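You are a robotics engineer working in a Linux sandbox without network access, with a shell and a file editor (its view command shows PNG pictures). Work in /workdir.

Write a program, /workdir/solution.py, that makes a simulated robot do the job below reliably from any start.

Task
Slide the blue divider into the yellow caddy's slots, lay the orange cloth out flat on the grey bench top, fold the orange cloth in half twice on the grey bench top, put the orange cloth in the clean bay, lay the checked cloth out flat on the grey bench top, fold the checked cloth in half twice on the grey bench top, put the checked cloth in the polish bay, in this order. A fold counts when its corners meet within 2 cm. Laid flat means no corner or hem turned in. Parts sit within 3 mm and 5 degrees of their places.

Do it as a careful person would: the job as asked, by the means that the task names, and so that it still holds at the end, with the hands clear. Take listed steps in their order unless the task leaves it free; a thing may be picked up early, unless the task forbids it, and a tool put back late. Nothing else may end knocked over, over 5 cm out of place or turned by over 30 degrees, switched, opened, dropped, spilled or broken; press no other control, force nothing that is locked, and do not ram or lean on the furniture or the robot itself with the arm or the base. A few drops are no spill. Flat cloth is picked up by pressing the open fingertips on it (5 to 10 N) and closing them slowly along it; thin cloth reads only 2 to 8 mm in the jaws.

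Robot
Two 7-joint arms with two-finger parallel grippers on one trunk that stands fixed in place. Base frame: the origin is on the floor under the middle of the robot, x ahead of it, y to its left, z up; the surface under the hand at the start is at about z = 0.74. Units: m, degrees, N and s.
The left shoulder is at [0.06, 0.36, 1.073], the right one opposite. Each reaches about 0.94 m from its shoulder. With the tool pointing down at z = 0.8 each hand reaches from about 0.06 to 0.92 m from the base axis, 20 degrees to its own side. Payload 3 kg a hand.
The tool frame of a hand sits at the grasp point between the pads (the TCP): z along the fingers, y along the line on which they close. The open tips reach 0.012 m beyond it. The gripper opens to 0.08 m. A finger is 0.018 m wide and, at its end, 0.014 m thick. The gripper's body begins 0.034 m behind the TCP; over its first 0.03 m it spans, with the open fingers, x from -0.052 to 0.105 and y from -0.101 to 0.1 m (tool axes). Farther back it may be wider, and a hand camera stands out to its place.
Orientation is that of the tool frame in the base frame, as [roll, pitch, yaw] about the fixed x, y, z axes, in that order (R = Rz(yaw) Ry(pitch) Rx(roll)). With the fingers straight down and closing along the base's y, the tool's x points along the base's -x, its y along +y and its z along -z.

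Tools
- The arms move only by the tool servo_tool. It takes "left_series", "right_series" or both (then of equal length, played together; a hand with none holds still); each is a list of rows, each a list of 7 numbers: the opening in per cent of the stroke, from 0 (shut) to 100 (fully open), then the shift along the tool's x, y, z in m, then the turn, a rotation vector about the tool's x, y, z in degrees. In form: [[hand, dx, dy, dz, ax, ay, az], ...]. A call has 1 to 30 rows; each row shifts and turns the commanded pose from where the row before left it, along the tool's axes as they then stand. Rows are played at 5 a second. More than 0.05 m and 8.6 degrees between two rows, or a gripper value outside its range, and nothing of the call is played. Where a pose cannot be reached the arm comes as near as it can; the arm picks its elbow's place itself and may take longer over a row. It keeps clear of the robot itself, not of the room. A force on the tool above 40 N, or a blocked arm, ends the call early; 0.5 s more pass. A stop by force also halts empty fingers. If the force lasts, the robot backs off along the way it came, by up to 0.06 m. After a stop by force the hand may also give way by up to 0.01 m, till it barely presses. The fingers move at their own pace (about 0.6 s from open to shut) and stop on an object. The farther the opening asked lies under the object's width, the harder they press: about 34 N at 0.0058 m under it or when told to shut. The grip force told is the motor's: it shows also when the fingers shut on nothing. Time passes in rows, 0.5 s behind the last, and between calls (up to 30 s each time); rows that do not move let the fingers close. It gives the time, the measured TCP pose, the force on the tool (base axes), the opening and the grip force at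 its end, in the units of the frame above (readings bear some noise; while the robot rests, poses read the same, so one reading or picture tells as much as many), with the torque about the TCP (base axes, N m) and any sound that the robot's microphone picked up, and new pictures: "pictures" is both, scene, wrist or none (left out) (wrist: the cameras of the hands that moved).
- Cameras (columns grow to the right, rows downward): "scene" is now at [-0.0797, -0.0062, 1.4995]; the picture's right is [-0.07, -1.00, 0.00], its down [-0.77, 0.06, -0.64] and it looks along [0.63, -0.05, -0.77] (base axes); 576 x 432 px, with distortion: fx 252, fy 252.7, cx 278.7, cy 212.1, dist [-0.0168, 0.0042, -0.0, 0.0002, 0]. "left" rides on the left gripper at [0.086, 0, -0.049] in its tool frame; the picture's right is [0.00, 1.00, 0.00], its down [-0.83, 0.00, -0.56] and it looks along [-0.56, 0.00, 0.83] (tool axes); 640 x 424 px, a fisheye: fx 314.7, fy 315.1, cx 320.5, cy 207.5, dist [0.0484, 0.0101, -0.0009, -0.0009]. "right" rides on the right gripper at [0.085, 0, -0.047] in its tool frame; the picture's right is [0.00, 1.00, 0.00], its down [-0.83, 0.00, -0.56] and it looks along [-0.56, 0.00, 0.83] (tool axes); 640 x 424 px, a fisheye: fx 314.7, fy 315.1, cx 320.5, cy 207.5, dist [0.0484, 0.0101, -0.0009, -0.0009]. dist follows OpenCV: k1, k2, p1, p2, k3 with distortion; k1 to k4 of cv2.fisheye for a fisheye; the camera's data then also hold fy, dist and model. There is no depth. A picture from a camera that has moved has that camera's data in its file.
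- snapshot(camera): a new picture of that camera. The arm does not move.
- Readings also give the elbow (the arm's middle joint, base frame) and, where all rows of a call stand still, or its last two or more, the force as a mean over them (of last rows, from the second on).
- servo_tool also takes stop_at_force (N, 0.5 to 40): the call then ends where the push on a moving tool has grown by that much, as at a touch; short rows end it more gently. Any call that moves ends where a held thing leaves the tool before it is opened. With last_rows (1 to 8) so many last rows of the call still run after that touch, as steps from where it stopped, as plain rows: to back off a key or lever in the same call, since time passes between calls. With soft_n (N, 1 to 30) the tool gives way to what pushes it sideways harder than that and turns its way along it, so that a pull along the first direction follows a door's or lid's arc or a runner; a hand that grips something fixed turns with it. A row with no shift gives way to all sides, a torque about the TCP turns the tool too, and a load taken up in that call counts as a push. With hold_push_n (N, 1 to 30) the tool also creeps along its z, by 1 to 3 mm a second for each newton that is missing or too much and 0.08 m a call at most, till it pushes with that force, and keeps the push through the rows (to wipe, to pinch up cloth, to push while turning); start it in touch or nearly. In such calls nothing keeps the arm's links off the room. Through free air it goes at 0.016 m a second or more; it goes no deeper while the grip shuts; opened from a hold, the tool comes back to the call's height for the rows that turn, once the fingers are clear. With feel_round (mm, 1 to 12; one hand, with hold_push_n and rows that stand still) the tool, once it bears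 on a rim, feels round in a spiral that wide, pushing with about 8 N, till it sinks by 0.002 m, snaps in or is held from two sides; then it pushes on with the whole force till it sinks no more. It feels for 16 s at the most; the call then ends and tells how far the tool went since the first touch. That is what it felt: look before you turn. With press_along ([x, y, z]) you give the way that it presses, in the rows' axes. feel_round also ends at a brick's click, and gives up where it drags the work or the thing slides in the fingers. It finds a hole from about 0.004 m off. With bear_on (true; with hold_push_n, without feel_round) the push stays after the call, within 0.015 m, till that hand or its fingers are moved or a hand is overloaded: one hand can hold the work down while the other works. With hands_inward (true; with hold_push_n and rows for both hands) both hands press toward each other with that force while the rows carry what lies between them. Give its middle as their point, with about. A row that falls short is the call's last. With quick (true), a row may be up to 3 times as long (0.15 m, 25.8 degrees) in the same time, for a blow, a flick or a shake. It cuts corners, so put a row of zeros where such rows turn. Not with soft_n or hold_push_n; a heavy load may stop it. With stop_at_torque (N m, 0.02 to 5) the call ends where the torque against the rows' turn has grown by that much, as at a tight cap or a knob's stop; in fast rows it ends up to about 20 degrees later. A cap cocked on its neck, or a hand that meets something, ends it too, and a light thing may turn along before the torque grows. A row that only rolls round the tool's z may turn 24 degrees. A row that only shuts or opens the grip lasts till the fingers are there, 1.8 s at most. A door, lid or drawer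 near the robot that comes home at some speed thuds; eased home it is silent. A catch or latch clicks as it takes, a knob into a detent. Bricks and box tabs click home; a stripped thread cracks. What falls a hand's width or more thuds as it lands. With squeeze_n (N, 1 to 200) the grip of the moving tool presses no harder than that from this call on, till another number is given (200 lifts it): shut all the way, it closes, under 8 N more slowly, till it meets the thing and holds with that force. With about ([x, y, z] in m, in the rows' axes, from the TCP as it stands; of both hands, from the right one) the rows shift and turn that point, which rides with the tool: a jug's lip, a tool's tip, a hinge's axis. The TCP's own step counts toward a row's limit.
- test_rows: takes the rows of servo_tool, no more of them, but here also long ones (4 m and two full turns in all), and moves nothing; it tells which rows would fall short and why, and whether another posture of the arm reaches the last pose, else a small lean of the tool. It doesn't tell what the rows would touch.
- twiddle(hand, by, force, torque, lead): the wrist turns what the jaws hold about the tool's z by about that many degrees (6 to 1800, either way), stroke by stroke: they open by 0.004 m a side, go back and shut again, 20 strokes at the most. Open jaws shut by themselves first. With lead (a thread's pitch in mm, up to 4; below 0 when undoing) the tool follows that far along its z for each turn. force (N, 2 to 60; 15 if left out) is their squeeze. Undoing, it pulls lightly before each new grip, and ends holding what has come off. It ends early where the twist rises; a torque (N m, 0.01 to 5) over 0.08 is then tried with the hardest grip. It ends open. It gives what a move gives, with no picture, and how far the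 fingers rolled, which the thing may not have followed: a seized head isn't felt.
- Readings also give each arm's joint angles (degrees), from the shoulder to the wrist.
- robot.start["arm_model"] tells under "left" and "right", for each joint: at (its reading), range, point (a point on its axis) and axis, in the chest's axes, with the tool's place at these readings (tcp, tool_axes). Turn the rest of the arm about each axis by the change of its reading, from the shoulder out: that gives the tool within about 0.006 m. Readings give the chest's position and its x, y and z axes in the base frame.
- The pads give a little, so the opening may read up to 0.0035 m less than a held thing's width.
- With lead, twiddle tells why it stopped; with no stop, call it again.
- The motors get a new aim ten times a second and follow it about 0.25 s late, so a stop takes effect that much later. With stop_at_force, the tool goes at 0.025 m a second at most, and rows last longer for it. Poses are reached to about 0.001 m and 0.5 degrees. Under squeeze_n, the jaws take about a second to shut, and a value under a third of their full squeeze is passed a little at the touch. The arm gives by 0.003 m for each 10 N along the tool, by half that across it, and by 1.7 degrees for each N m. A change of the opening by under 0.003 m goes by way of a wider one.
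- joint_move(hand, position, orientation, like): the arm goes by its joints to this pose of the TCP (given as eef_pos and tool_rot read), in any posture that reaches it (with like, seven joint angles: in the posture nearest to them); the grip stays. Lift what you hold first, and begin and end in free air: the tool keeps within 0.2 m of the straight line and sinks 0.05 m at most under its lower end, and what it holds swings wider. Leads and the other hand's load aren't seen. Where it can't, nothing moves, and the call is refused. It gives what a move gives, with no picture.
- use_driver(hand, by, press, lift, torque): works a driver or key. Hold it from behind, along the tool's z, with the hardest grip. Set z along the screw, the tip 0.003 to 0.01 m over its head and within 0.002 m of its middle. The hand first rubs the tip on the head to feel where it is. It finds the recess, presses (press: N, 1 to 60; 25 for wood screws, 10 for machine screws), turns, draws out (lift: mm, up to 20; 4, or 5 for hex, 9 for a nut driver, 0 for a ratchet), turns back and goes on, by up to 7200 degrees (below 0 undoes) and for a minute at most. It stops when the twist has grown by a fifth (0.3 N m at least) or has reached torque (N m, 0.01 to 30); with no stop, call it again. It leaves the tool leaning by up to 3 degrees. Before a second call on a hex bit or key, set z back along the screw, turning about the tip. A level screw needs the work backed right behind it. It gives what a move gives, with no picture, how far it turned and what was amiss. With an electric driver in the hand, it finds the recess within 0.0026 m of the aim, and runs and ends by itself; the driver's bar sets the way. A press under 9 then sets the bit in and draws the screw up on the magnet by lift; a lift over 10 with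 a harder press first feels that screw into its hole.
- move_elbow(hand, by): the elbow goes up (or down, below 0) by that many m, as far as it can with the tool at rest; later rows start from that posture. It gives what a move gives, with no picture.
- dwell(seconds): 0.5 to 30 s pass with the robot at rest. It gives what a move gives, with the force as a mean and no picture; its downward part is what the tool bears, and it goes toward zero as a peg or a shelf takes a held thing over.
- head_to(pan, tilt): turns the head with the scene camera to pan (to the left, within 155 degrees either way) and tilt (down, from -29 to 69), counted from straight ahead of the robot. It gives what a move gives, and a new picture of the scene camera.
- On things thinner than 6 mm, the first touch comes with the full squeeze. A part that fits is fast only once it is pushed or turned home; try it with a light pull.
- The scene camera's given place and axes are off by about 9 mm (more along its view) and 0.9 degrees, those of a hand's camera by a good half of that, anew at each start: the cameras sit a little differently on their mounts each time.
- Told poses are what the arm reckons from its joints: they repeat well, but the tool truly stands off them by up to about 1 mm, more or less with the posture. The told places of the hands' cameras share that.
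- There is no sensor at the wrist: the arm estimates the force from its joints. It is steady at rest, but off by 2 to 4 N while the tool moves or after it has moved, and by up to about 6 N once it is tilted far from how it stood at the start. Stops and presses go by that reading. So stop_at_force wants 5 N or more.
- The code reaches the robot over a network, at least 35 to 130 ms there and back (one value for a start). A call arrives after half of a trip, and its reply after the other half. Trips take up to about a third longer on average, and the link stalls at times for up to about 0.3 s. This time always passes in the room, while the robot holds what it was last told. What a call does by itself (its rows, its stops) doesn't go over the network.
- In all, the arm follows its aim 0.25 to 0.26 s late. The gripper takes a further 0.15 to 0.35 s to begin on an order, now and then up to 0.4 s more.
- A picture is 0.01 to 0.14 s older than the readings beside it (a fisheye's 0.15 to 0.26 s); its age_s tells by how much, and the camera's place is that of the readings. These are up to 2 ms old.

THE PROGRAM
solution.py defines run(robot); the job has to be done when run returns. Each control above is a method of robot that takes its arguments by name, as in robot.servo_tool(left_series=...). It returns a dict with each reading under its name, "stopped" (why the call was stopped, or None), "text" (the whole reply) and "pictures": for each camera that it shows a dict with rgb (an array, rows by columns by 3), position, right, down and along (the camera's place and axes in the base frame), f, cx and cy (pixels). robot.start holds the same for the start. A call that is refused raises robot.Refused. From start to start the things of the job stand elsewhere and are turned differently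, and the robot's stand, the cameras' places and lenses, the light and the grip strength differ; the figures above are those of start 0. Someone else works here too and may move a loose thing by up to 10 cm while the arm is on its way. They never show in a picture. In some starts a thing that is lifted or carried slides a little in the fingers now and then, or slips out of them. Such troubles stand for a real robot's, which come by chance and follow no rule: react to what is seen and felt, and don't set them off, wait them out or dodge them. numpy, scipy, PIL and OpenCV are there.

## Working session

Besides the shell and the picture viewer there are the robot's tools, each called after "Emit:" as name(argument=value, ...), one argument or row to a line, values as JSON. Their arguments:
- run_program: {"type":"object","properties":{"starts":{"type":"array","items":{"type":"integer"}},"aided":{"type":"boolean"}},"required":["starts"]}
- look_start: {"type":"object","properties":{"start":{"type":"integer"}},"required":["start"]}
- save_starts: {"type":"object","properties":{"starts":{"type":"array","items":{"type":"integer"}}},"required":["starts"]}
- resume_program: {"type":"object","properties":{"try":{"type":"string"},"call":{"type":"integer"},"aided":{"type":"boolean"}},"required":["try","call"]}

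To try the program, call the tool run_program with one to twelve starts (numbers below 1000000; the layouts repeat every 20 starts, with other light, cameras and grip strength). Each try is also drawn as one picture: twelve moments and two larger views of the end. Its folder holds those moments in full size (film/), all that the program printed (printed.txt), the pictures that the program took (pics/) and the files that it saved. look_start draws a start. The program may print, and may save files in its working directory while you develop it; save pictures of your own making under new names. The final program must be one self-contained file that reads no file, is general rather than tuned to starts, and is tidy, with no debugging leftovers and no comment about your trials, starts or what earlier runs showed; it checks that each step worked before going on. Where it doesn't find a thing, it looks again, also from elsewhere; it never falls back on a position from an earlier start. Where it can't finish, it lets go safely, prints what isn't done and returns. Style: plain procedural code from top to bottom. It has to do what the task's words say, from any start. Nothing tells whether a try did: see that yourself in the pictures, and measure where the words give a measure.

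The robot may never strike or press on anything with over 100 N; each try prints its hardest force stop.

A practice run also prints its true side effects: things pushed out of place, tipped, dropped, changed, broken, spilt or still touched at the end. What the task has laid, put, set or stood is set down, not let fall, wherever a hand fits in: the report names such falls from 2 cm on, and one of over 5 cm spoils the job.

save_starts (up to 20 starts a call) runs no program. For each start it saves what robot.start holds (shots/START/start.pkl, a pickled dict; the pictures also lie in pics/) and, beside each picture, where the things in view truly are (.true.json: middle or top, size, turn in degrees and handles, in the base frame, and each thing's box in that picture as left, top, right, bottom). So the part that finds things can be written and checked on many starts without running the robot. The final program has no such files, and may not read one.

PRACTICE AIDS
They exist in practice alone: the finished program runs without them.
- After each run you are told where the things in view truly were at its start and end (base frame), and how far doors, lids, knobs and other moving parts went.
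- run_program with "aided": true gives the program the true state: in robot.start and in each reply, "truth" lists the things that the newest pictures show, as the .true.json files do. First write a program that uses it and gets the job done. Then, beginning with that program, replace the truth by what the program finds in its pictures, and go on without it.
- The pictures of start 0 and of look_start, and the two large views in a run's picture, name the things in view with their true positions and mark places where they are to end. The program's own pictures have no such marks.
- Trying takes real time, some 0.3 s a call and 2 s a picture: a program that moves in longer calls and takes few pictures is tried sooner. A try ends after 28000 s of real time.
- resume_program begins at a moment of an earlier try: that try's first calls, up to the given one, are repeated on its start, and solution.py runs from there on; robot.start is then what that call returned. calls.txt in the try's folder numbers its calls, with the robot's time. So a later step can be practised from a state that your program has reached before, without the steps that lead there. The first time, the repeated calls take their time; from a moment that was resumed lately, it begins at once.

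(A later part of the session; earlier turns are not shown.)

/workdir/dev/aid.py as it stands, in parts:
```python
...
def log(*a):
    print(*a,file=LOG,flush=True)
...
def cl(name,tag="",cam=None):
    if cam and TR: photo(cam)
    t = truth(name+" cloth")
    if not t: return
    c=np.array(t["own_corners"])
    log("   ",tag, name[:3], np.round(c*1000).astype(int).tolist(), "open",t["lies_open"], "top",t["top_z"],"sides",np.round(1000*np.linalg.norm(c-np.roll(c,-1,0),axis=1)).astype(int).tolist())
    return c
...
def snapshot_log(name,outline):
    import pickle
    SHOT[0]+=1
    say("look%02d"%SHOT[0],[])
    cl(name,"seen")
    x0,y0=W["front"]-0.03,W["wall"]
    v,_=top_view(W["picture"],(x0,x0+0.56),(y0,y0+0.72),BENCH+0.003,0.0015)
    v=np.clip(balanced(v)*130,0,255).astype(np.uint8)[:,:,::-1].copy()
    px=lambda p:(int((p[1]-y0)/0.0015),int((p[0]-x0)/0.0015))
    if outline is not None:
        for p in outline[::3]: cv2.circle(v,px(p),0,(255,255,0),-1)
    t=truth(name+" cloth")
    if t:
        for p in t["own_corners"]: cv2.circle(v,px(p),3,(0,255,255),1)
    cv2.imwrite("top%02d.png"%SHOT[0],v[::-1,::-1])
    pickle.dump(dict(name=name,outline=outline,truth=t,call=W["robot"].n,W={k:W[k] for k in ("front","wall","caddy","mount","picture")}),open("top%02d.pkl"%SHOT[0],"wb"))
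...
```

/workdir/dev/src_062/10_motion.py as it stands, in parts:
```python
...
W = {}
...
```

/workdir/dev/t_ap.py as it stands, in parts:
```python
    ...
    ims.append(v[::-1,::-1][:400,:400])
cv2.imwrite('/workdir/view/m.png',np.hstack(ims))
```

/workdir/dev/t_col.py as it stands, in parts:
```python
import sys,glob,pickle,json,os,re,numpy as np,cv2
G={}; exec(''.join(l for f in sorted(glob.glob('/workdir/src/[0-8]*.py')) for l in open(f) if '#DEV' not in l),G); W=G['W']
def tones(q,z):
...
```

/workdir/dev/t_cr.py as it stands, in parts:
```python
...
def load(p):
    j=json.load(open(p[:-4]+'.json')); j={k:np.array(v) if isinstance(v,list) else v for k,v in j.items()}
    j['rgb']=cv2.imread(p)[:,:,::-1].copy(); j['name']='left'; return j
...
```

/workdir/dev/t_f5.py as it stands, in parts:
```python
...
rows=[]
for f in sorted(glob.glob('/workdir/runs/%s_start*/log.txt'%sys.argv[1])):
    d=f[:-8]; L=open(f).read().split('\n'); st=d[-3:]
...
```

Emit:
run_program(
  starts=[124,125,126,127,128,129,130,131,132,133,134,135],
  aided=true,
)

```text
start 124: the program ran to its end; ended at 913 s after 393 calls; force stops 0; side effects: none; picture: runs/062_start124/film.png
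truly, at the start (base frame, m): blue divider middle [0.44, 0.369, 0.78], turned -91.0 degrees; orange cloth middle [0.462, -0.321, 0.758], its own corners [[0.439, -0.339, 0.741], [0.4, -0.256, 0.741], [0.488, -0.233, 0.741], [0.535, -0.401, 0.741]], 30% lying open; grey bench top top [0.695, 0.245, 0.74], turned 90.0 degrees; clean bay top [0.62, 0.2, 0.744], turned -180.0 degrees; checked cloth middle [0.688, -0.305, 0.757], its own corners [[0.744, -0.353, 0.744], [0.733, -0.242, 0.743], [0.68, -0.193, 0.744], [0.653, -0.366, 0.745]], 27% lying open; polish bay top [0.43, 0.2, 0.744], turned -180.0 degrees; yellow wiper caddy middle [0.525, 0.2, 0.767], turned -180.0 degrees; divider rest middle [0.44, 0.369, 0.751], turned -91.0 degrees
truly, at the end (base frame, m): blue divider middle [0.525, 0.201, 0.778], turned -180.0 degrees; orange cloth middle [0.624, 0.202, 0.748], its own corners [[0.693, 0.263, 0.749], [0.692, 0.261, 0.751], [0.699, 0.251, 0.745], [0.697, 0.257, 0.748]], 27% lying open; grey bench top top [0.695, 0.245, 0.74], turned 90.0 degrees; clean bay top [0.62, 0.201, 0.744], turned -180.0 degrees; checked cloth middle [0.366, -0.161, 0.742], its own corners [[0.314, -0.299, 0.746], [0.484, -0.294, 0.741], [0.486, -0.022, 0.742], [0.312, -0.03, 0.745]], 79% lying open; polish bay top [0.43, 0.2, 0.744], turned -180.0 degrees; yellow wiper caddy middle [0.525, 0.2, 0.767], turned -180.0 degrees; divider rest middle [0.44, 0.37, 0.751], turned -91.0 degrees
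Not done: the checked cloth

start 125: the program ran to its end; ended at 912 s after 385 calls; force stops 1, the hardest at 40 N; side effects: none; picture: runs/062_start125/film.png
truly, at the start (base frame, m): blue divider middle [0.511, 0.443, 0.78], turned -91.0 degrees; orange cloth middle [0.462, -0.271, 0.758], its own corners [[0.438, -0.289, 0.741], [0.4, -0.206, 0.741], [0.488, -0.183, 0.741], [0.535, -0.351, 0.741]], 30% lying open; grey bench top top [0.695, 0.295, 0.74], turned 90.0 degrees; clean bay top [0.62, 0.25, 0.744], turned 180.0 degrees; checked cloth middle [0.688, -0.256, 0.757], its own corners [[0.744, -0.304, 0.744], [0.733, -0.193, 0.743], [0.68, -0.143, 0.744], [0.653, -0.317, 0.745]], 27% lying open; polish bay top [0.43, 0.25, 0.744], turned 180.0 degrees; yellow wiper caddy middle [0.525, 0.25, 0.767], turned 180.0 degrees; divider rest middle [0.511, 0.443, 0.751], turned -91.0 degrees
truly, at the end (base frame, m): blue divider middle [0.524, 0.25, 0.778], turned -180.0 degrees; orange cloth middle [0.623, 0.25, 0.748], its own corners [[0.695, 0.312, 0.747], [0.688, 0.312, 0.754], [0.696, 0.302, 0.745], [0.694, 0.31, 0.746]], 26% lying open; grey bench top top [0.695, 0.295, 0.74], turned 90.0 degrees; clean bay top [0.62, 0.249, 0.744], turned -180.0 degrees; checked cloth middle [0.603, -0.125, 0.743], its own corners [[0.674, 0.009, 0.757], [0.506, 0.004, 0.744], [0.457, -0.256, 0.744], [0.677, -0.252, 0.747]], 80% lying open; polish bay top [0.43, 0.249, 0.744], turned -180.0 degrees; yellow wiper caddy middle [0.525, 0.249, 0.767], turned -180.0 degrees; divider rest middle [0.511, 0.443, 0.751], turned -91.0 degrees
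Not done: the checked cloth

start 126: the program ran to its end; ended at 711 s after 307 calls; force stops 0; side effects: none; picture: runs/062_start126/film.png
truly, at the start (base frame, m): blue divider middle [0.488, 0.399, 0.78], turned -96.0 degrees; orange cloth middle [0.462, -0.271, 0.758], its own corners [[0.439, -0.289, 0.741], [0.4, -0.206, 0.741], [0.488, -0.183, 0.741], [0.535, -0.351, 0.741]], 30% lying open; grey bench top top [0.695, 0.295, 0.74], turned 90.0 degrees; clean bay top [0.62, 0.25, 0.744], turned -180.0 degrees; checked cloth middle [0.688, -0.255, 0.757], its own corners [[0.744, -0.303, 0.744], [0.733, -0.192, 0.743], [0.68, -0.143, 0.744], [0.653, -0.316, 0.745]], 27% lying open; polish bay top [0.43, 0.25, 0.744], turned -180.0 degrees; yellow wiper caddy middle [0.525, 0.25, 0.767], turned -180.0 degrees; divider rest middle [0.488, 0.399, 0.751], turned -96.0 degrees
truly, at the end (base frame, m): blue divider middle [0.525, 0.25, 0.778], turned 180.0 degrees; orange cloth middle [0.625, 0.243, 0.748], its own corners [[0.698, 0.303, 0.747], [0.695, 0.304, 0.749], [0.693, 0.301, 0.756], [0.696, 0.298, 0.745]], 26% lying open; grey bench top top [0.695, 0.295, 0.74], turned 90.0 degrees; clean bay top [0.62, 0.249, 0.744], turned -180.0 degrees; checked cloth middle [0.425, 0.253, 0.748], its own corners [[0.364, 0.191, 0.756], [0.356, 0.195, 0.745], [0.355, 0.192, 0.746], [0.363, 0.19, 0.755]], 26% lying open; polish bay top [0.43, 0.249, 0.744], turned -180.0 degrees; yellow wiper caddy middle [0.525, 0.249, 0.767], turned -180.0 degrees; divider rest middle [0.487, 0.398, 0.751], turned -97.0 degrees
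Done.

start 127: the program ran to its end; ended at 926 s after 366 calls; force stops 1, the hardest at 40 N; side effects: none; picture: runs/062_start127/film.png
truly, at the start (base frame, m): blue divider middle [0.537, 0.365, 0.78], turned -104.0 degrees; orange cloth middle [0.462, -0.321, 0.758], its own corners [[0.438, -0.339, 0.741], [0.4, -0.256, 0.741], [0.488, -0.233, 0.741], [0.535, -0.401, 0.741]], 30% lying open; grey bench top top [0.695, 0.245, 0.74], turned 90.0 degrees; clean bay top [0.62, 0.2, 0.744], turned 180.0 degrees; checked cloth middle [0.688, -0.306, 0.757], its own corners [[0.744, -0.354, 0.744], [0.733, -0.243, 0.743], [0.68, -0.193, 0.744], [0.653, -0.367, 0.745]], 27% lying open; polish bay top [0.43, 0.2, 0.744], turned 180.0 degrees; yellow wiper caddy middle [0.525, 0.2, 0.767], turned 180.0 degrees; divider rest middle [0.537, 0.365, 0.751], turned -104.0 degrees
truly, at the end (base frame, m): blue divider middle [0.525, 0.201, 0.778], turned -180.0 degrees; orange cloth middle [0.631, 0.216, 0.749], its own corners [[0.702, 0.274, 0.745], [0.704, 0.267, 0.745], [0.705, 0.27, 0.748], [0.702, 0.277, 0.748]], 26% lying open; grey bench top top [0.695, 0.245, 0.74], turned 90.0 degrees; clean bay top [0.62, 0.2, 0.744], turned -180.0 degrees; checked cloth middle [0.596, -0.175, 0.742], its own corners [[0.472, -0.032, 0.742], [0.464, -0.308, 0.743], [0.685, -0.316, 0.747], [0.689, -0.048, 0.758]], 88% lying open; polish bay top [0.43, 0.2, 0.744], turned -180.0 degrees; yellow wiper caddy middle [0.525, 0.2, 0.767], turned -180.0 degrees; divider rest middle [0.537, 0.365, 0.751], turned -104.0 degrees
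Not done: the checked cloth

start 128: the program ran to its end; ended at 906 s after 364 calls; force stops 1, the hardest at 40 N; side effects: none; picture: runs/062_start128/film.png
truly, at the start (base frame, m): blue divider middle [0.445, 0.351, 0.78], turned -103.0 degrees; orange cloth middle [0.462, -0.321, 0.758], its own corners [[0.439, -0.339, 0.741], [0.4, -0.256, 0.741], [0.488, -0.233, 0.741], [0.535, -0.401, 0.741]], 30% lying open; grey bench top top [0.695, 0.245, 0.74], turned 90.0 degrees; clean bay top [0.62, 0.2, 0.744], turned -180.0 degrees; checked cloth middle [0.688, -0.305, 0.757], its own corners [[0.744, -0.353, 0.744], [0.733, -0.242, 0.743], [0.68, -0.193, 0.744], [0.653, -0.366, 0.745]], 27% lying open; polish bay top [0.43, 0.2, 0.744], turned -180.0 degrees; yellow wiper caddy middle [0.525, 0.2, 0.767], turned -180.0 degrees; divider rest middle [0.445, 0.351, 0.751], turned -103.0 degrees
truly, at the end (base frame, m): blue divider middle [0.524, 0.2, 0.778], turned -180.0 degrees; orange cloth middle [0.594, -0.129, 0.748], its own corners [[0.506, -0.194, 0.741], [0.559, -0.066, 0.741], [0.569, -0.044, 0.741], [0.549, -0.195, 0.749]], 33% lying open; grey bench top top [0.695, 0.245, 0.74], turned 90.0 degrees; clean bay top [0.62, 0.2, 0.744], turned -180.0 degrees; checked cloth middle [0.765, -0.487, 0.758], its own corners [[0.72, -0.53, 0.741], [0.82, -0.51, 0.741], [0.794, -0.446, 0.744], [0.724, -0.432, 0.741]], 23% lying open; polish bay top [0.43, 0.199, 0.744], turned -180.0 degrees; yellow wiper caddy middle [0.525, 0.199, 0.767], turned -180.0 degrees; divider rest middle [0.445, 0.351, 0.751], turned -103.0 degrees
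Not done: the orange cloth and the checked cloth

start 129: the program ran to its end; ended at 987 s after 419 calls; force stops 1, the hardest at 40 N; side effects: none; picture: runs/062_start129/film.png
truly, at the start (base frame, m): blue divider middle [0.46, 0.365, 0.78], turned -90.0 degrees; orange cloth middle [0.462, -0.321, 0.758], its own corners [[0.439, -0.339, 0.741], [0.4, -0.256, 0.741], [0.488, -0.233, 0.741], [0.535, -0.401, 0.741]], 30% lying open; grey bench top top [0.695, 0.245, 0.74], turned 90.0 degrees; clean bay top [0.62, 0.2, 0.744], turned -180.0 degrees; checked cloth middle [0.688, -0.305, 0.757], its own corners [[0.744, -0.353, 0.744], [0.733, -0.242, 0.743], [0.68, -0.193, 0.744], [0.653, -0.366, 0.745]], 27% lying open; polish bay top [0.43, 0.2, 0.744], turned -180.0 degrees; yellow wiper caddy middle [0.525, 0.2, 0.767], turned -180.0 degrees; divider rest middle [0.46, 0.365, 0.751], turned -90.0 degrees
truly, at the end (base frame, m): blue divider middle [0.525, 0.2, 0.778], turned -180.0 degrees; orange cloth middle [0.621, 0.194, 0.749], its own corners [[0.692, 0.251, 0.747], [0.69, 0.249, 0.746], [0.697, 0.244, 0.745], [0.683, 0.253, 0.755]], 26% lying open; grey bench top top [0.695, 0.245, 0.74], turned 90.0 degrees; clean bay top [0.62, 0.199, 0.744], turned -180.0 degrees; checked cloth middle [0.753, -0.474, 0.76], its own corners [[0.694, -0.495, 0.741], [0.778, -0.439, 0.741], [0.771, -0.422, 0.741], [0.721, -0.43, 0.741]], 18% lying open; polish bay top [0.43, 0.199, 0.744], turned -180.0 degrees; yellow wiper caddy middle [0.525, 0.199, 0.767], turned -180.0 degrees; divider rest middle [0.46, 0.365, 0.751], turned -89.0 degrees
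Not done: the checked cloth

start 130: the program ran to its end; ended at 986 s after 418 calls; force stops 2, the hardest at 40 N; side effects: none; picture: runs/062_start130/film.png
truly, at the start (base frame, m): blue divider middle [0.489, 0.349, 0.78], turned -58.0 degrees; orange cloth middle [0.412, -0.371, 0.758], its own corners [[0.389, -0.389, 0.741], [0.35, -0.306, 0.741], [0.438, -0.283, 0.741], [0.485, -0.451, 0.741]], 30% lying open; grey bench top top [0.645, 0.195, 0.74], turned 90.0 degrees; clean bay top [0.57, 0.15, 0.744], turned -180.0 degrees; checked cloth middle [0.638, -0.355, 0.757], its own corners [[0.694, -0.403, 0.744], [0.683, -0.292, 0.743], [0.63, -0.243, 0.744], [0.603, -0.416, 0.745]], 27% lying open; polish bay top [0.38, 0.15, 0.744], turned -180.0 degrees; yellow wiper caddy middle [0.475, 0.15, 0.767], turned -180.0 degrees; divider rest middle [0.489, 0.349, 0.751], turned -58.0 degrees
truly, at the end (base frame, m): blue divider middle [0.474, 0.149, 0.778], turned -180.0 degrees; orange cloth middle [0.581, 0.159, 0.748], its own corners [[0.647, 0.217, 0.755], [0.654, 0.215, 0.745], [0.652, 0.219, 0.75], [0.65, 0.22, 0.751]], 26% lying open; grey bench top top [0.645, 0.195, 0.74], turned 90.0 degrees; clean bay top [0.569, 0.15, 0.744], turned -180.0 degrees; checked cloth middle [0.594, -0.203, 0.747], its own corners [[0.497, -0.281, 0.746], [0.558, -0.242, 0.741], [0.583, -0.07, 0.751], [0.577, -0.106, 0.741]], 35% lying open; polish bay top [0.379, 0.15, 0.744], turned -180.0 degrees; yellow wiper caddy middle [0.474, 0.15, 0.767], turned -180.0 degrees; divider rest middle [0.489, 0.349, 0.751], turned -58.0 degrees; oil can middle [0.955, -0.529, 0.833], turned -110.0 degrees
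Not done: the checked cloth

start 131: the program ran to its end; ended at 912 s after 385 calls; force stops 0; side effects: none; picture: runs/062_start131/film.png
truly, at the start (base frame, m): blue divider middle [0.551, 0.437, 0.78], turned -94.0 degrees; orange cloth middle [0.512, -0.271, 0.758], its own corners [[0.489, -0.289, 0.741], [0.45, -0.206, 0.741], [0.538, -0.183, 0.741], [0.585, -0.351, 0.741]], 30% lying open; grey bench top top [0.745, 0.295, 0.74], turned 90.0 degrees; clean bay top [0.67, 0.25, 0.744], turned -180.0 degrees; checked cloth middle [0.738, -0.255, 0.757], its own corners [[0.794, -0.303, 0.744], [0.783, -0.192, 0.743], [0.73, -0.143, 0.744], [0.703, -0.316, 0.745]], 27% lying open; polish bay top [0.48, 0.25, 0.744], turned -180.0 degrees; yellow wiper caddy middle [0.575, 0.25, 0.767], turned -180.0 degrees; divider rest middle [0.551, 0.437, 0.751], turned -94.0 degrees
truly, at the end (base frame, m): blue divider middle [0.574, 0.249, 0.778], turned 180.0 degrees; orange cloth middle [0.412, -0.124, 0.729], its own corners [[0.542, 0.007, 0.741], [0.333, 0.017, 0.671], [0.34, -0.252, 0.656], [0.518, -0.264, 0.758]], 75% lying open; grey bench top top [0.745, 0.295, 0.74], turned 90.0 degrees; clean bay top [0.67, 0.25, 0.744], turned -180.0 degrees; checked cloth middle [0.76, -0.439, 0.757], its own corners [[0.716, -0.479, 0.741], [0.822, -0.485, 0.742], [0.776, -0.404, 0.741], [0.72, -0.382, 0.741]], 23% lying open; polish bay top [0.48, 0.25, 0.744], turned -180.0 degrees; yellow wiper caddy middle [0.575, 0.25, 0.767], turned -180.0 degrees; divider rest middle [0.551, 0.437, 0.751], turned -94.0 degrees
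Not done: the orange cloth and the checked cloth

start 132: the program ran to its end; ended at 908 s after 370 calls; force stops 2, the hardest at 40 N; side effects: none; picture: runs/062_start132/film.png
truly, at the start (base frame, m): blue divider middle [0.516, 0.373, 0.78], turned -112.0 degrees; orange cloth middle [0.462, -0.321, 0.758], its own corners [[0.439, -0.339, 0.741], [0.4, -0.256, 0.741], [0.488, -0.233, 0.741], [0.535, -0.401, 0.741]], 30% lying open; grey bench top top [0.695, 0.245, 0.74], turned 90.0 degrees; clean bay top [0.62, 0.2, 0.744], turned -180.0 degrees; checked cloth middle [0.688, -0.305, 0.757], its own corners [[0.744, -0.353, 0.744], [0.733, -0.242, 0.743], [0.68, -0.193, 0.744], [0.653, -0.366, 0.745]], 27% lying open; polish bay top [0.43, 0.2, 0.744], turned -180.0 degrees; yellow wiper caddy middle [0.525, 0.2, 0.767], turned -180.0 degrees; divider rest middle [0.516, 0.373, 0.751], turned -112.0 degrees
truly, at the end (base frame, m): blue divider middle [0.525, 0.198, 0.778], turned 180.0 degrees; orange cloth middle [0.628, 0.196, 0.748], its own corners [[0.699, 0.257, 0.751], [0.693, 0.256, 0.753], [0.704, 0.245, 0.745], [0.703, 0.252, 0.749]], 27% lying open; grey bench top top [0.695, 0.245, 0.74], turned 90.0 degrees; clean bay top [0.62, 0.199, 0.744], turned 180.0 degrees; checked cloth middle [0.374, -0.18, 0.734], its own corners [[0.282, -0.046, 0.679], [0.277, -0.312, 0.688], [0.502, -0.316, 0.745], [0.496, -0.047, 0.752]], 78% lying open; polish bay top [0.43, 0.199, 0.744], turned 180.0 degrees; yellow wiper caddy middle [0.525, 0.199, 0.767], turned 180.0 degrees; divider rest middle [0.516, 0.373, 0.751], turned -112.0 degrees
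Not done: the checked cloth

start 133: the program ran to its end; ended at 940 s after 392 calls; force stops 3, the hardest at 40 N; side effects: none; picture: runs/062_start133/film.png
truly, at the start (base frame, m): blue divider middle [0.593, 0.392, 0.78], turned -91.0 degrees; orange cloth middle [0.512, -0.271, 0.758], its own corners [[0.489, -0.289, 0.741], [0.45, -0.206, 0.741], [0.538, -0.183, 0.741], [0.585, -0.351, 0.741]], 30% lying open; grey bench top top [0.745, 0.295, 0.74], turned 90.0 degrees; clean bay top [0.67, 0.25, 0.744], turned -180.0 degrees; checked cloth middle [0.738, -0.255, 0.757], its own corners [[0.794, -0.303, 0.744], [0.783, -0.192, 0.743], [0.73, -0.143, 0.744], [0.703, -0.316, 0.745]], 27% lying open; polish bay top [0.48, 0.25, 0.744], turned -180.0 degrees; yellow wiper caddy middle [0.575, 0.25, 0.767], turned -180.0 degrees; divider rest middle [0.593, 0.392, 0.751], turned -91.0 degrees
truly, at the end (base frame, m): blue divider middle [0.574, 0.251, 0.778], turned -180.0 degrees; orange cloth middle [0.671, 0.248, 0.748], its own corners [[0.736, 0.314, 0.748], [0.743, 0.31, 0.748], [0.745, 0.303, 0.747], [0.721, 0.309, 0.75]], 27% lying open; grey bench top top [0.745, 0.295, 0.74], turned 90.0 degrees; clean bay top [0.67, 0.25, 0.744], turned -180.0 degrees; checked cloth middle [0.59, -0.109, 0.748], its own corners [[0.476, -0.179, 0.741], [0.569, -0.013, 0.747], [0.573, 0.03, 0.758], [0.546, -0.187, 0.742]], 39% lying open; polish bay top [0.48, 0.25, 0.744], turned -180.0 degrees; yellow wiper caddy middle [0.575, 0.25, 0.767], turned -180.0 degrees; divider rest middle [0.593, 0.392, 0.751], turned -91.0 degrees
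Not done: the checked cloth

start 134: the program ran to its end; ended at 908 s after 371 calls; force stops 1, the hardest at 40 N; side effects: none; picture: runs/062_start134/film.png
truly, at the start (base frame, m): blue divider middle [0.442, 0.423, 0.78], turned -105.0 degrees; orange cloth middle [0.412, -0.271, 0.758], its own corners [[0.389, -0.289, 0.741], [0.35, -0.206, 0.741], [0.438, -0.183, 0.741], [0.485, -0.351, 0.741]], 30% lying open; grey bench top top [0.645, 0.295, 0.74], turned 90.0 degrees; clean bay top [0.57, 0.25, 0.744], turned -180.0 degrees; checked cloth middle [0.638, -0.255, 0.757], its own corners [[0.694, -0.303, 0.744], [0.683, -0.192, 0.743], [0.63, -0.143, 0.744], [0.603, -0.316, 0.745]], 27% lying open; polish bay top [0.38, 0.25, 0.744], turned -180.0 degrees; yellow wiper caddy middle [0.475, 0.25, 0.767], turned -180.0 degrees; divider rest middle [0.442, 0.423, 0.751], turned -105.0 degrees
truly, at the end (base frame, m): blue divider middle [0.475, 0.249, 0.778], turned 180.0 degrees; orange cloth middle [0.571, 0.25, 0.748], its own corners [[0.64, 0.313, 0.751], [0.643, 0.309, 0.746], [0.643, 0.301, 0.745], [0.637, 0.311, 0.755]], 26% lying open; grey bench top top [0.645, 0.295, 0.74], turned 90.0 degrees; clean bay top [0.57, 0.25, 0.744], turned -180.0 degrees; checked cloth middle [0.667, -0.051, 0.748], its own corners [[0.585, -0.096, 0.745], [0.59, 0.017, 0.743], [0.724, -0.207, 0.756], [0.565, -0.032, 0.744]], 29% lying open; polish bay top [0.38, 0.249, 0.744], turned -180.0 degrees; yellow wiper caddy middle [0.475, 0.25, 0.767], turned -180.0 degrees; divider rest middle [0.442, 0.423, 0.751], turned -105.0 degrees; oil can middle [0.955, -0.429, 0.833], turned -110.0 degrees
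Not done: the checked cloth

start 135: the program ran to its end; ended at 925 s after 377 calls; force stops 2, the hardest at 40 N; side effects: none; picture: runs/062_start135/film.png
truly, at the start (base frame, m): blue divider middle [0.597, 0.384, 0.78], turned -73.0 degrees; orange cloth middle [0.512, -0.321, 0.758], its own corners [[0.489, -0.339, 0.741], [0.45, -0.256, 0.741], [0.538, -0.233, 0.741], [0.585, -0.401, 0.741]], 30% lying open; grey bench top top [0.745, 0.245, 0.74], turned 90.0 degrees; clean bay top [0.67, 0.2, 0.744], turned -180.0 degrees; checked cloth middle [0.738, -0.305, 0.757], its own corners [[0.794, -0.353, 0.744], [0.783, -0.242, 0.743], [0.73, -0.193, 0.744], [0.703, -0.366, 0.745]], 27% lying open; polish bay top [0.48, 0.2, 0.744], turned -180.0 degrees; yellow wiper caddy middle [0.575, 0.2, 0.767], turned -180.0 degrees; divider rest middle [0.597, 0.384, 0.751], turned -73.0 degrees
truly, at the end (base frame, m): blue divider middle [0.576, 0.2, 0.778], turned 180.0 degrees; orange cloth middle [0.674, 0.196, 0.748], its own corners [[0.746, 0.257, 0.748], [0.745, 0.257, 0.747], [0.745, 0.253, 0.745], [0.744, 0.248, 0.75]], 26% lying open; grey bench top top [0.745, 0.245, 0.74], turned 90.0 degrees; clean bay top [0.67, 0.2, 0.744], turned 180.0 degrees; checked cloth middle [0.678, -0.225, 0.749], its own corners [[0.583, -0.326, 0.747], [0.645, -0.217, 0.758], [0.686, -0.037, 0.743], [0.671, -0.251, 0.767]], 30% lying open; polish bay top [0.48, 0.2, 0.744], turned 180.0 degrees; yellow wiper caddy middle [0.575, 0.2, 0.767], turned 180.0 degrees; divider rest middle [0.597, 0.384, 0.751], turned -73.0 degrees
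Not done: the checked cloth
```

```bash
cd /workdir; python3 dev/t_line.py 062 | cut -c1-560
```

```text
124  ##DIVIDER 52##^[3.7] 3:.28P[2/4.4]^~!^~^~ 4:.20P[2.6/3.3] 5:.33P[2/2.6] 6:.57Pf[2/2.6] 7:.77[2/9]H2 8:.74S 9:.98 <F1[2/2] 10:ok11> <F2~[3.7]d[4.4] 11:ok9>[3.0][3.7] STOWED14 ##ORANGE 382## 12:.18D[4.8] 13:.21Pf^[4.1/3.3] 14:.43P[3.0/6] 15:.82T3 16:.81[2/2.6]H0 17:.69S 18:.62P[2/2] 19:.93^[2.6/2]H0 20:.76S 21:.69P[2.6/3.0] 22:.76[2/2]H2 23:.77S 24:.96[2/2]H0 25:.76S 26:.70D[3.3] 27:.36Pf[2/2.6] 28:.67Pf[2/2] 29:.82[2.6/2]H2 30:.84S 31:.97[2/3.0]H0 t=906 

125  ##DIVIDER 52##[4.6] 3:.29P[2/2] 4:.92[2.6/2]H0 5:.76S 6:.78[4.6/2.9]H2 7:.54S*~ 8:.59S 9:.99 <F1[2/2] 10:ok12> <F2[2.9]d[3.8] 11:ok10>[2.6][3.8] STOWED16 ##ORANGE 358## 12:.17D[4.1] 13:.23P[4.6/3.2] 14:.50Pf^[3.8/2] 15:.51P[6/2.9] 16:.60P[4.6/2] 17:.65Pf[3.2/3.2] 18:.68Pf[2/2] 19:.82[10/2]H2 20:.84S 21:.98 <F1[2/2] 22:ok17> <F2^[3.2]d[4.1] 23:BAD15> U.26D[4.1] 25:.29Pf[10/2] 26:.37Pf[2/2] 27:.36P[2.6/3.2] 28:.43Pf[2/2.6] 29:.45Pf[2.9/2] t=906 

126  ##DIVIDER 54##[8] 3:.29P^[2/2] 4:.90T3 5:.93[2/2]H0 6:.70S 7:.97 <F1[2/2] 8:ok6> <F2[6]d[3.9] 9:ok10>[5.1][4.4] STOWED12 ##ORANGE 318## 10:.17D[8] 11:.21P[3.7/2.8] 12:.61Pf[3.9/2] 13:.71Pf[0/2] 14:.70Pf[7/1]! 15:.71P[13/3.0] 16:.69P[2.8/2] 17:.77T1 18:.77[2/2.8]H2 19:.80S 20:.97 <F1[2/2] 21:ok4> <F2[8]R 22:ok4>[3.2]d[5.1] 23:ok11>[3.9][4.4] STOWED14 ##CHECKED 709## t=709 

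127  ##DIVIDER 55##[6] 3:.28P[2/3.2]^~! 4:.16P[5.4/6] 5:.52D[11] 6:.42P[3.1/9] 7:.74[8/2]H2 8:.73S 9:.97[2/5.2]H0 10:.72S 11:.99 <F1[2/2] 12:ok4> <F2[8]R 13:ok5>[8]R 14:ok5>[7]d[4.1] 15:ok9>[2][4.3] STOWED11 ##ORANGE 512## 16:.20D[4.5] 17:.23Pf[5.4/6] 18:.39Pf[7/2.7] 19:.37P^[2.9/3.1] 20:.31Pf[7/6] 21:.43P[3.4/4.9]^~! 22:.17P[5.4/10] 23:.47Pf[7/2] 24:.64P[12/4.9] 25:.67Pf^[2/2] 26:.88[3.4/2]*~!H2 27:.64P[7/11] t=921 

128  ##DIVIDER 55##[7] 3:.28P[2.6/8]^~!^~ 4:.18P[4.6/2.9] 5:.38P[9/2.9] 6:.45P^[2.9/2.6] 7:.69P[5.3/2] 8:.69Pf*[3.7/2] 9:.60Pf^[2/2] 10:.62Pf[8/5.3] 11:.63D[10] 12:.47P[7/7] 13:.68Pf[2/7] 14:.81[2/5.1]H0 15:.75T2 16:.77[2/3.3]H2 17:.72S 18:.98[2/4.6]H0 19:.70S 20:.99^[2/2.6]H0 21:.79S 22:.78[7/6]H2 23:.54S 24:.98[2/9]H0 25:.71S 26:.98 <F1[4.8/2] 27:ok16> <F2[5.3]d[3.3] 28:BAD36> U.26D[4.4] t=891 

129  ##DIVIDER 100##[7] 3:.28P[2.7/4.8] 4:.57P[2/2] 5:.93[2/2]H0 6:.77S 7:.77[11/4.8]H2 8:.83S 9:.97[2/5.0]H0 10:.70S 11:.97[2/5.0]H0 12:.71S 13:.98 <F1[4.0/5.0] 14:ok15> <F2[7]d[3.6] 15:BAD23> U.26D[7] 17:.24Pf[8/2] 18:.27Pf[5.0/3.8]^~! 19:.15D[9] 20:.21Pf^[4.2/5.3] 21:.19P[6/7] 22:.76[3.8/2]H0 23:.54Pf*[2/2] 24:.82^[2/2]H2 25:.72S 26:.97[5.3/2]H0 27:.69S 28:.98 <F1[2/2] 29:ok5> <F2[4.0]d[4.4] 30:ok14>[6][3.8] STOWED19 ##ORANGE 986## t=986 

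130  ##DIVIDER 55##[4.8] 3:.29P~^[2/3.0] 4:.52P[2.9/2] 5:.88*[2.6/2]H2 6:.77S 7:.98 <F1[2.8/2.8] 8:ok6> <F2~[6]d[3.8] 9:ok11>[3.5][4.7] STOWED12 ##ORANGE 358## 10:.17D[4.4] 11:.20P[2/8] 12:.72^[2.6/2]H2 13:.74S*~ 14:.95S 15:.98[3.2/10]H0 16:.72S 17:.99 <F1[2/2] 18:ok9> <F2[5.0]d[4.0] 19:BAD13> U.26D[4.7] 21:.35P[3.4/2] 22:.47P[2.9/2] 23:.52Pf^[2/2] 24:.50Pf^[2/2] 25:.85[4.4/4.4]H2 26:.77S 27:.99 <F1[2/2] 28:ok7> <F2~^[0]R 29:ok7>[3.4]d[3.4] 30:BAD21> U.27D[4.9] t=970 

131  ##DIVIDER 79##[4.6] 3:.29P~[2/3.4] 4:.42P[2/2] 5:.94[2/2]H0 6:.77S 7:.78^[3.0/2.9]H2 8:.65S 9:.98 <F1[2/2] 10:ok6> <F2[3.3]d[3.3] 11:BAD12> U.25D[3.0] 13:.42Pf[2/2] 14:.40Pf[2/2.9] 15:.41Pf^^[3.2/2] 16:.72P[2.9/2.9] 17:.74^[2/2]H2 18:.77S 19:.98 <F1[2/2] 20:ok8> <F2[3.4]d[3.7] 21:BAD12> U.25D[4.3] 23:.24Pf[3.3/2]~ 24:.20P[10/4.3]~ 25:.28Pf[5.1/2.9] 26:.29Pf^[4.6/3.3] 27:.35P^[3.4/2] 28:.45P[2/2] 29:.95[2/2]H0 t=905 

132  ##DIVIDER 51##[7] 3:.28P[3.0/8]^~!^~^~ 4:.25P**^[2/2.7] 5:.41P^[3.0/3.0] 6:.71Pf[2/2] 7:.88^[2/2]H2 8:.78S 9:.98 <F1[2/2] 10:ok8> <F2[6]d[3.8] 11:ok9>[5.3][4.6] STOWED18 ##ORANGE 397## 12:.20D[4.6] 13:.33P[7/0] 14:.35P[7/2] 15:.43Pf[8/2] FETCH[4.9]~ 17:.21P^^[3.0/2.7] 18:.31P[2/8] 19:.53Pf[2/2] 20:.59P[4.9/8]! 21:.16D[10]~! 22:.17Pf[2/3.0] 23:.69Pf[2/3.0] 24:.75[7/2]H0 25:.66S 26:.57P[9/2.7] 27:.85T3 28:.85[10/2]H2 t=901 

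133  ##DIVIDER 53##[4.9] 3:.28P~^^[2/2.8] 4:.51P[2.8/2] 5:.97[7/2]H0 6:.73S 7:.99 <F1[2/2] 8:ok4> <F2[3.4]d[4.0] 9:ok14>[3.2][3.8] STOWED25 ##ORANGE 345## 10:.22D[3.8] 11:.21P***[3.1/2] 12:.62Pf[7/2] 13:.86[2/5.0]H2 14:.77S 15:.98T1 16:.96[2/2]H0 17:.74S 18:1.00 <F1[2/2] 19:ok4> <F2[3.4]d[3.8] 20:BAD62> U.29D[3.4] 22:.36Pf[10/2] 23:.61P[3.5/2] 24:.77[2/4.7]H2 25:.78S 26:.95T1 27:.95[2/2]H0 28:.74S 29:.99 <F1[2/2] 30:ok4> <F2[3.6]d[4.8] 31:BAD47> U.27D[3.0] t=926 

134  ##DIVIDER 56##[4.8] 3:.29P^[2.7/2] 4:.83[2/2]H2 5:.78S 6:.97[3.0/2.7]H0 7:.70S*~ 8:.70S 9:.99 <F1[2/2] 10:ok5> <F2[3.6]d[4.8] 11:ok13>[3.9][3.7] STOWED15 ##ORANGE 364## 12:.18D^[6] 13:.25Pf[3.9/2] 14:.75^[2/10]H2 15:.74S 16:.97^[2/2]H0 17:.69S 18:.97 <F1[2/2] 19:ok4> <F2[3.6]d[4.0] 20:BAD12> U.26D[5.0] 22:.29Pf[4.0/2.7] 23:.29P[3.0/2] 24:.32P[7/0] 25:.33Pf[3.2/4.6] 26:.34P[10/2]^~! 27:.31Pf[3.6/3.7] 28:.36D[2] 29:.29Pf^[6/3.6] t=902 

135  ##DIVIDER 55##[4.8] 3:.28P~[10/3.5] 4:.38P[2/2] 5:.94[2/2]H0 6:.78S 7:.79[11/3.0]H2 8:.54S 9:.99 <F1[2/2] 10:ok5> <F2[3.0]d[3.7] 11:ok17>[3.0][3.2] STOWED10 ##ORANGE 385## 12:.23D[4.6] 13:.29P[3.2/2.8] 14:.41P[11/2] 15:.58Pf^[3.2/2] 16:.73Pf[3.7/2.8] 17:.71Pf[4.6/2] 18:.69D[3.0] 19:.48P[3.2/1] 20:.61P^[2/2] 21:.63P^^[2.8/2] 22:.94[2/2]H0 23:.83S 24:.75[2/3.0]H2 25:.52D[4.8] 26:.33P**[2/3.2] 27:.28P[2/3.2] 28:.29Pf[11/3.5] t=915 
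```

```bash
cd /workdir; python3 dev/t_f3.py 062 | cut -c1-170; grep -h "FOLDED False" runs/062_*/log.txt | cut -c1-120
```

```text
124 strip(top-bot) near u -2 v +1 far u -1 v -2 | fold ( -0, -0, 6) ( +4, -2, 5) ( -0, +0, 4) ( -4, +2, 1) max  9 True 135 137 135 140
                                                edge   ( +2, +0, 4) ( +4, -2, 3) ( -2, -0, 2) ( -6, +0, 1) max 11 3.7
                                                stowed ( +2, -3,11) ( +4, -2, 9) ( -2, +2, 8) ( -8, +4, 5) max 14 STOWED [143. 140.] out [77. 78.] area 1.01 PA
125 strip(top-bot) near u -3 v -2 far u +2 v -3 | fold ( -2, -1,10) ( +2, +1, 4) ( +2, -2, 3) ( -6, +2, 1) max 10 True 134 137 138 142
                                                edge   ( -0, +0, 8) ( +2, +0, 3) ( +0, -3, 2) ( -8, +0, 1) max 10 3.8
                                                stowed ( +1, -6,14) ( +1, +0, 7) ( -1, -0, 6) ( -9, +2, 5) max 16 STOWED [141. 138.] out [73. 75.] area 0.99 PA
125 strip(top-bot) near u +5 v +1 far u -7 v -1 | fold ( +0, +3,14) ( +4, -4,14) ( -0, +1,12) ( -2, -1, 1) max 15 False 136 138 140 148
126 strip(top-bot) near u +1 v -2 far u -2 v +3 | fold ( -1, +0,10) ( +2, -0, 4) ( +1, +4, 3) ( -4, -2, 1) max 10 True 134 135 138 142
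                                                edge   ( -0, +0, 9) ( +3, -0, 4) ( -0, +4, 3) ( -6, -0, 1) max 10 4.4
                                                stowed ( -1, -2,16) ( +2, -0, 9) ( +1, +2, 7) ( -4, +0, 5) max 12 STOWED [142. 139.] out [77. 84.] area 1.01 PA
126 strip(top-bot) near u +3 v +1 far u -2 v +1 | fold ( -0, +1,11) ( +3, -3,10) ( -0, +1, 3) ( -3, -1, 1) max 11 True 138 139 139 143
                                                edge   ( +1, +2, 9) ( +3, -2, 7) ( -1, +1, 2) ( -5, -1, 1) max 10 4.4
                                                stowed ( +0, -4,16) ( +2, -4,15) ( -0, +4, 6) ( -4, +4, 5) max 14 STOWED [137. 135.] out [71. 77.] area 0.94 PA
127 strip(top-bot) near u -1 v -1 far u +4 v -3 | fold ( -3, +1, 5) ( +4, -1, 5) ( -3, +3, 1) ( +3, -2, 2) max  9 True 134 136 138 142
                                                edge   ( -3, +1, 4) ( +4, -1, 4) ( -4, +2, 1) ( +3, -2, 1) max  9 4.3
                                                stowed ( -2, +2, 8) ( +5, -1, 8) ( -5, +1, 5) ( +2, -1, 5) max 11 STOWED [145. 142.] out [85. 97.] area 1.03 PA
128 strip(top-bot) near u +2 v -3 far u-15 v -7 | fold ( -6,+10, 7) (+13, -6, 2) ( +6, +6, 1) (-20,-18, 5) max 36 False 137 133 130 160
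129 strip(top-bot) near u +0 v -4 far u-10 v -3 | fold ( -6, +5,15) ( +6, -1,13) ( +6, +1, 9) (-15, -1, 3) max 23 False 136 138 137 149
129 strip(top-bot) near u -4 v -1 far u +3 v +0 | fold ( +0, +1,14) ( +2, -1, 1) ( -0, -5, 4) ( -4, +4, 1) max 14 True 134 138 137 143
                                                edge   ( +1, +0,10) ( +2, +0, 1) ( -1, -8, 1) ( -7, +0, 1) max 12 3.8
                                                stowed ( +3, -8,15) ( +1, +1, 7) ( -1, -1, 6) ( -6, +6, 5) max 19 STOWED [142. 141.] out [77. 84.] area 1.00 PA
130 strip(top-bot) near u -2 v -3 far u -2 v +2 | fold ( -2, -1, 9) ( +4, +0, 9) ( +2, +0, 7) ( -4, +2, 1) max 11 True 137 135 136 143
                                                edge   ( -2, -2,10) ( +4, +0, 9) ( +2, -0, 7) ( -4, +2, 1) max 11 4.7
                                                stowed ( -1, -4,15) ( +2, -1,11) ( +1, +1,10) ( -3, +3, 5) max 12 STOWED [141. 140.] out [82. 82.] area 1.00 PA
130 strip(top-bot) near u +2 v +0 far u -4 v +0 | fold ( -3, +2,14) ( +5, -4, 6) ( +3, -2, 4) ( -3, +2, 1) max 13 False 137 139 142 145
130 strip(top-bot) near u +3 v -1 far u -6 v -1 | fold ( -8, +5, 5) ( +8, -8, 7) ( +8, -2, 5) (-10, +2, 1) max 21 False 138 139 139 157
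131 strip(top-bot) near u -4 v -4 far u +2 v -0 | fold ( -2, -4, 8) ( +4, +0, 6) ( +2, -0, 4) ( -8, +4, 2) max 12 False 131 136 143 144
131 strip(top-bot) near u -4 v -0 far u +1 v +0 | fold ( -3, +0, 6) ( +3, -0, 4) ( +4, -4, 3) ( -6, +2, 1) max 12 False 138 137 136 144
132 strip(top-bot) near u -4 v -1 far u +3 v -3 | fold ( -0, -2, 7) ( +2, +0, 5) ( -0, +0, 4) ( -6, +0, 1) max  9 True 136 137 136 141
                                                edge   ( +1, -2, 6) ( +2, +0, 4) ( -1, +0, 3) ( -7, +0, 1) max 10 4.6
                                                stowed ( +2, -8,13) ( +2, -2,10) ( -2, +2, 9) (-10, +3, 5) max 18 STOWED [143. 141.] out [81. 78.] area 1.03 PA
133 strip(top-bot) near u -3 v -2 far u -1 v -0 | fold ( -1,-10, 6) ( +6, -1, 4) ( +1, +4, 3) ( -5, +1, 1) max 14 True 136 137 139 142
                                                edge   ( -1,-10, 6) ( +7, -1, 3) ( +1, +3, 3) ( -4, +1, 1) max 13 3.8
                                                stowed ( -0,-18,10) ( +4, -4, 8) ( +0, +4, 8) ( -6, +6, 7) max 25 STOWED [143. 143.] out [73. 77.] area 1.03 PA
133 strip(top-bot) near u -1 v +0 far u +1 v -2 | fold (+10,-41, 4) (+26,-16, 2) (-15,+16, 3) (-10,+18, 5) max 62 False 159 136 134 165
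133 strip(top-bot) near u +0 v +0 far u +1 v -3 | fold ( -2, -2, 8) (+34,-28, 7) ( -2, +2, 1) ( +2, +4, 2) max 47 False 130 145 153 154
134 strip(top-bot) near u -4 v -0 far u -1 v -3 | fold ( -0, +2,10) ( +4, +0, 6) ( +0, -0, 2) ( -8, -0, 1) max 13 True 133 138 138 141
                                                edge   ( +0, +2, 9) ( +4, +0, 6) ( -0, +0, 2) (-10, +0, 1) max 14 3.7
                                                stowed ( +1, -4,15) ( +3, -2,11) ( -1, +2, 6) ( -9, +2, 5) max 15 STOWED [143. 140.] out [77. 78.] area 1.01 PA
134 strip(top-bot) near u +1 v -2 far u -3 v -0 | fold ( -2, -1,13) ( +3, +1, 4) ( +2, +1, 3) ( -3, -1, 1) max 12 False 138 136 138 145
135 strip(top-bot) near u -2 v -2 far u +0 v +0 | fold (-11, +4, 2) ( +6, +0, 4) ( +2, -0, 2) ( -2, -6, 1) max 17 True 131 139 144 143
                                                edge   ( -7, +5, 1) ( +6, +1, 4) ( +2, -1, 2) ( -2, -5, 1) max 14 3.2
                                                stowed ( -7, -1,10) ( +2, +1, 8) ( +2, +0, 7) ( -2, +0, 5) max 10 STOWED [143. 137.] out [75. 82.] area 1.00 PA
FOLDED False blunt 7 stray 3 quad [136. 138. 140. 148.] PAIRS [ 3.  7.  8. 11. 14. 15.]
FOLDED False blunt 10 stray 4 quad [137. 133. 130. 160.] PAIRS [14. 15. 25. 30. 35. 36.]
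FOLDED False blunt 10 stray 3 quad [136. 138. 137. 149.] PAIRS [ 4. 14. 14. 16. 22. 23.]
FOLDED False blunt 6 stray 2 quad [137. 139. 142. 145.] PAIRS [ 3.  7. 11. 12. 13. 13.]
FOLDED False blunt 8 stray 2 quad [138. 139. 139. 157.] PAIRS [ 5.  6. 17. 18. 21. 21.]
FOLDED False blunt 7 stray 2 quad [131. 136. 143. 144.] PAIRS [ 3.  6.  7. 10. 12. 12.]
FOLDED False blunt 6 stray 2 quad [138. 137. 136. 144.] PAIRS [ 4.  6.  6.  9. 10. 12.]
FOLDED False blunt 27 stray 21 quad [159. 136. 134. 165.] PAIRS [ 6. 30. 50. 52. 62. 62.]
FOLDED False blunt 31 stray 19 quad [130. 145. 153. 154.] PAIRS [ 5.  8.  8. 44. 46. 47.]
FOLDED False blunt 6 stray 3 quad [138. 136. 138. 145.] PAIRS [ 1.  6.  7. 10. 11. 12.]
```

```bash
cd /workdir; cat > dev/t_sq.py <<'E'
# close-ups of the folded squares: python3 t_sq.py RUN [bad]
import sys,glob,pickle,json,os,re,numpy as np,cv2
G={}; exec(''.join(l for f in sorted(glob.glob('/workdir/src/[0-8]*.py')) for l in open(f) if '#DEV' not in l),G); W=G['W']
ims=[]
for f in sorted(glob.glob('/workdir/runs/%s_start*/log.txt'%sys.argv[1])):
    L=open(f).read().split('\n'); d=os.path.dirname(f)
    for i,l in enumerate(L):
        if l.startswith('look'): n=l[4:6]
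        if l.startswith('FOLDED') and int(re.search(r'quad \[ *(\d+)',l).group(1))<200 and int(re.search(r'quad \[ *\d+\.? +(\d+)',l).group(1))<200:
            if len(sys.argv)>2 and 'True' in l: continue
            p=pickle.load(open(d+'/top%s.pkl'%n,'rb')); W.update(p['W']); o=p['outline']; x,y=(o.min(0)+o.max(0))/2; c=0.00068
            v,_=G['top_view'](W['picture'],(x-0.095,x+0.095),(y-0.095,y+0.095),0.745,c); v=np.clip(v*(130/np.median(v)),0,255).astype(np.uint8)[:,:,::-1].copy()
            if p['truth']:
                for q in p['truth']['own_corners']: cv2.circle(v,(int((q[1]-y+0.095)/c),int((q[0]-x+0.095)/c)),2,(255,0,255),-1)
            v=v[::-1,::-1].copy(); cv2.putText(v,d[-3:]+':'+n+' '+l.split()[1][0]+' '+l.split()[-1],(3,14),0,0.5,(0,255,255),1); ims.append(v[:279,:279])
while len(ims)%6: ims.append(ims[0]*0)
cv2.imwrite('/workdir/view/m.png',np.vstack([np.hstack(ims[i:i+6]) for i in range(0,len(ims),6)]))
E
python3 dev/t_sq.py 062
```

```text
(no output)
```

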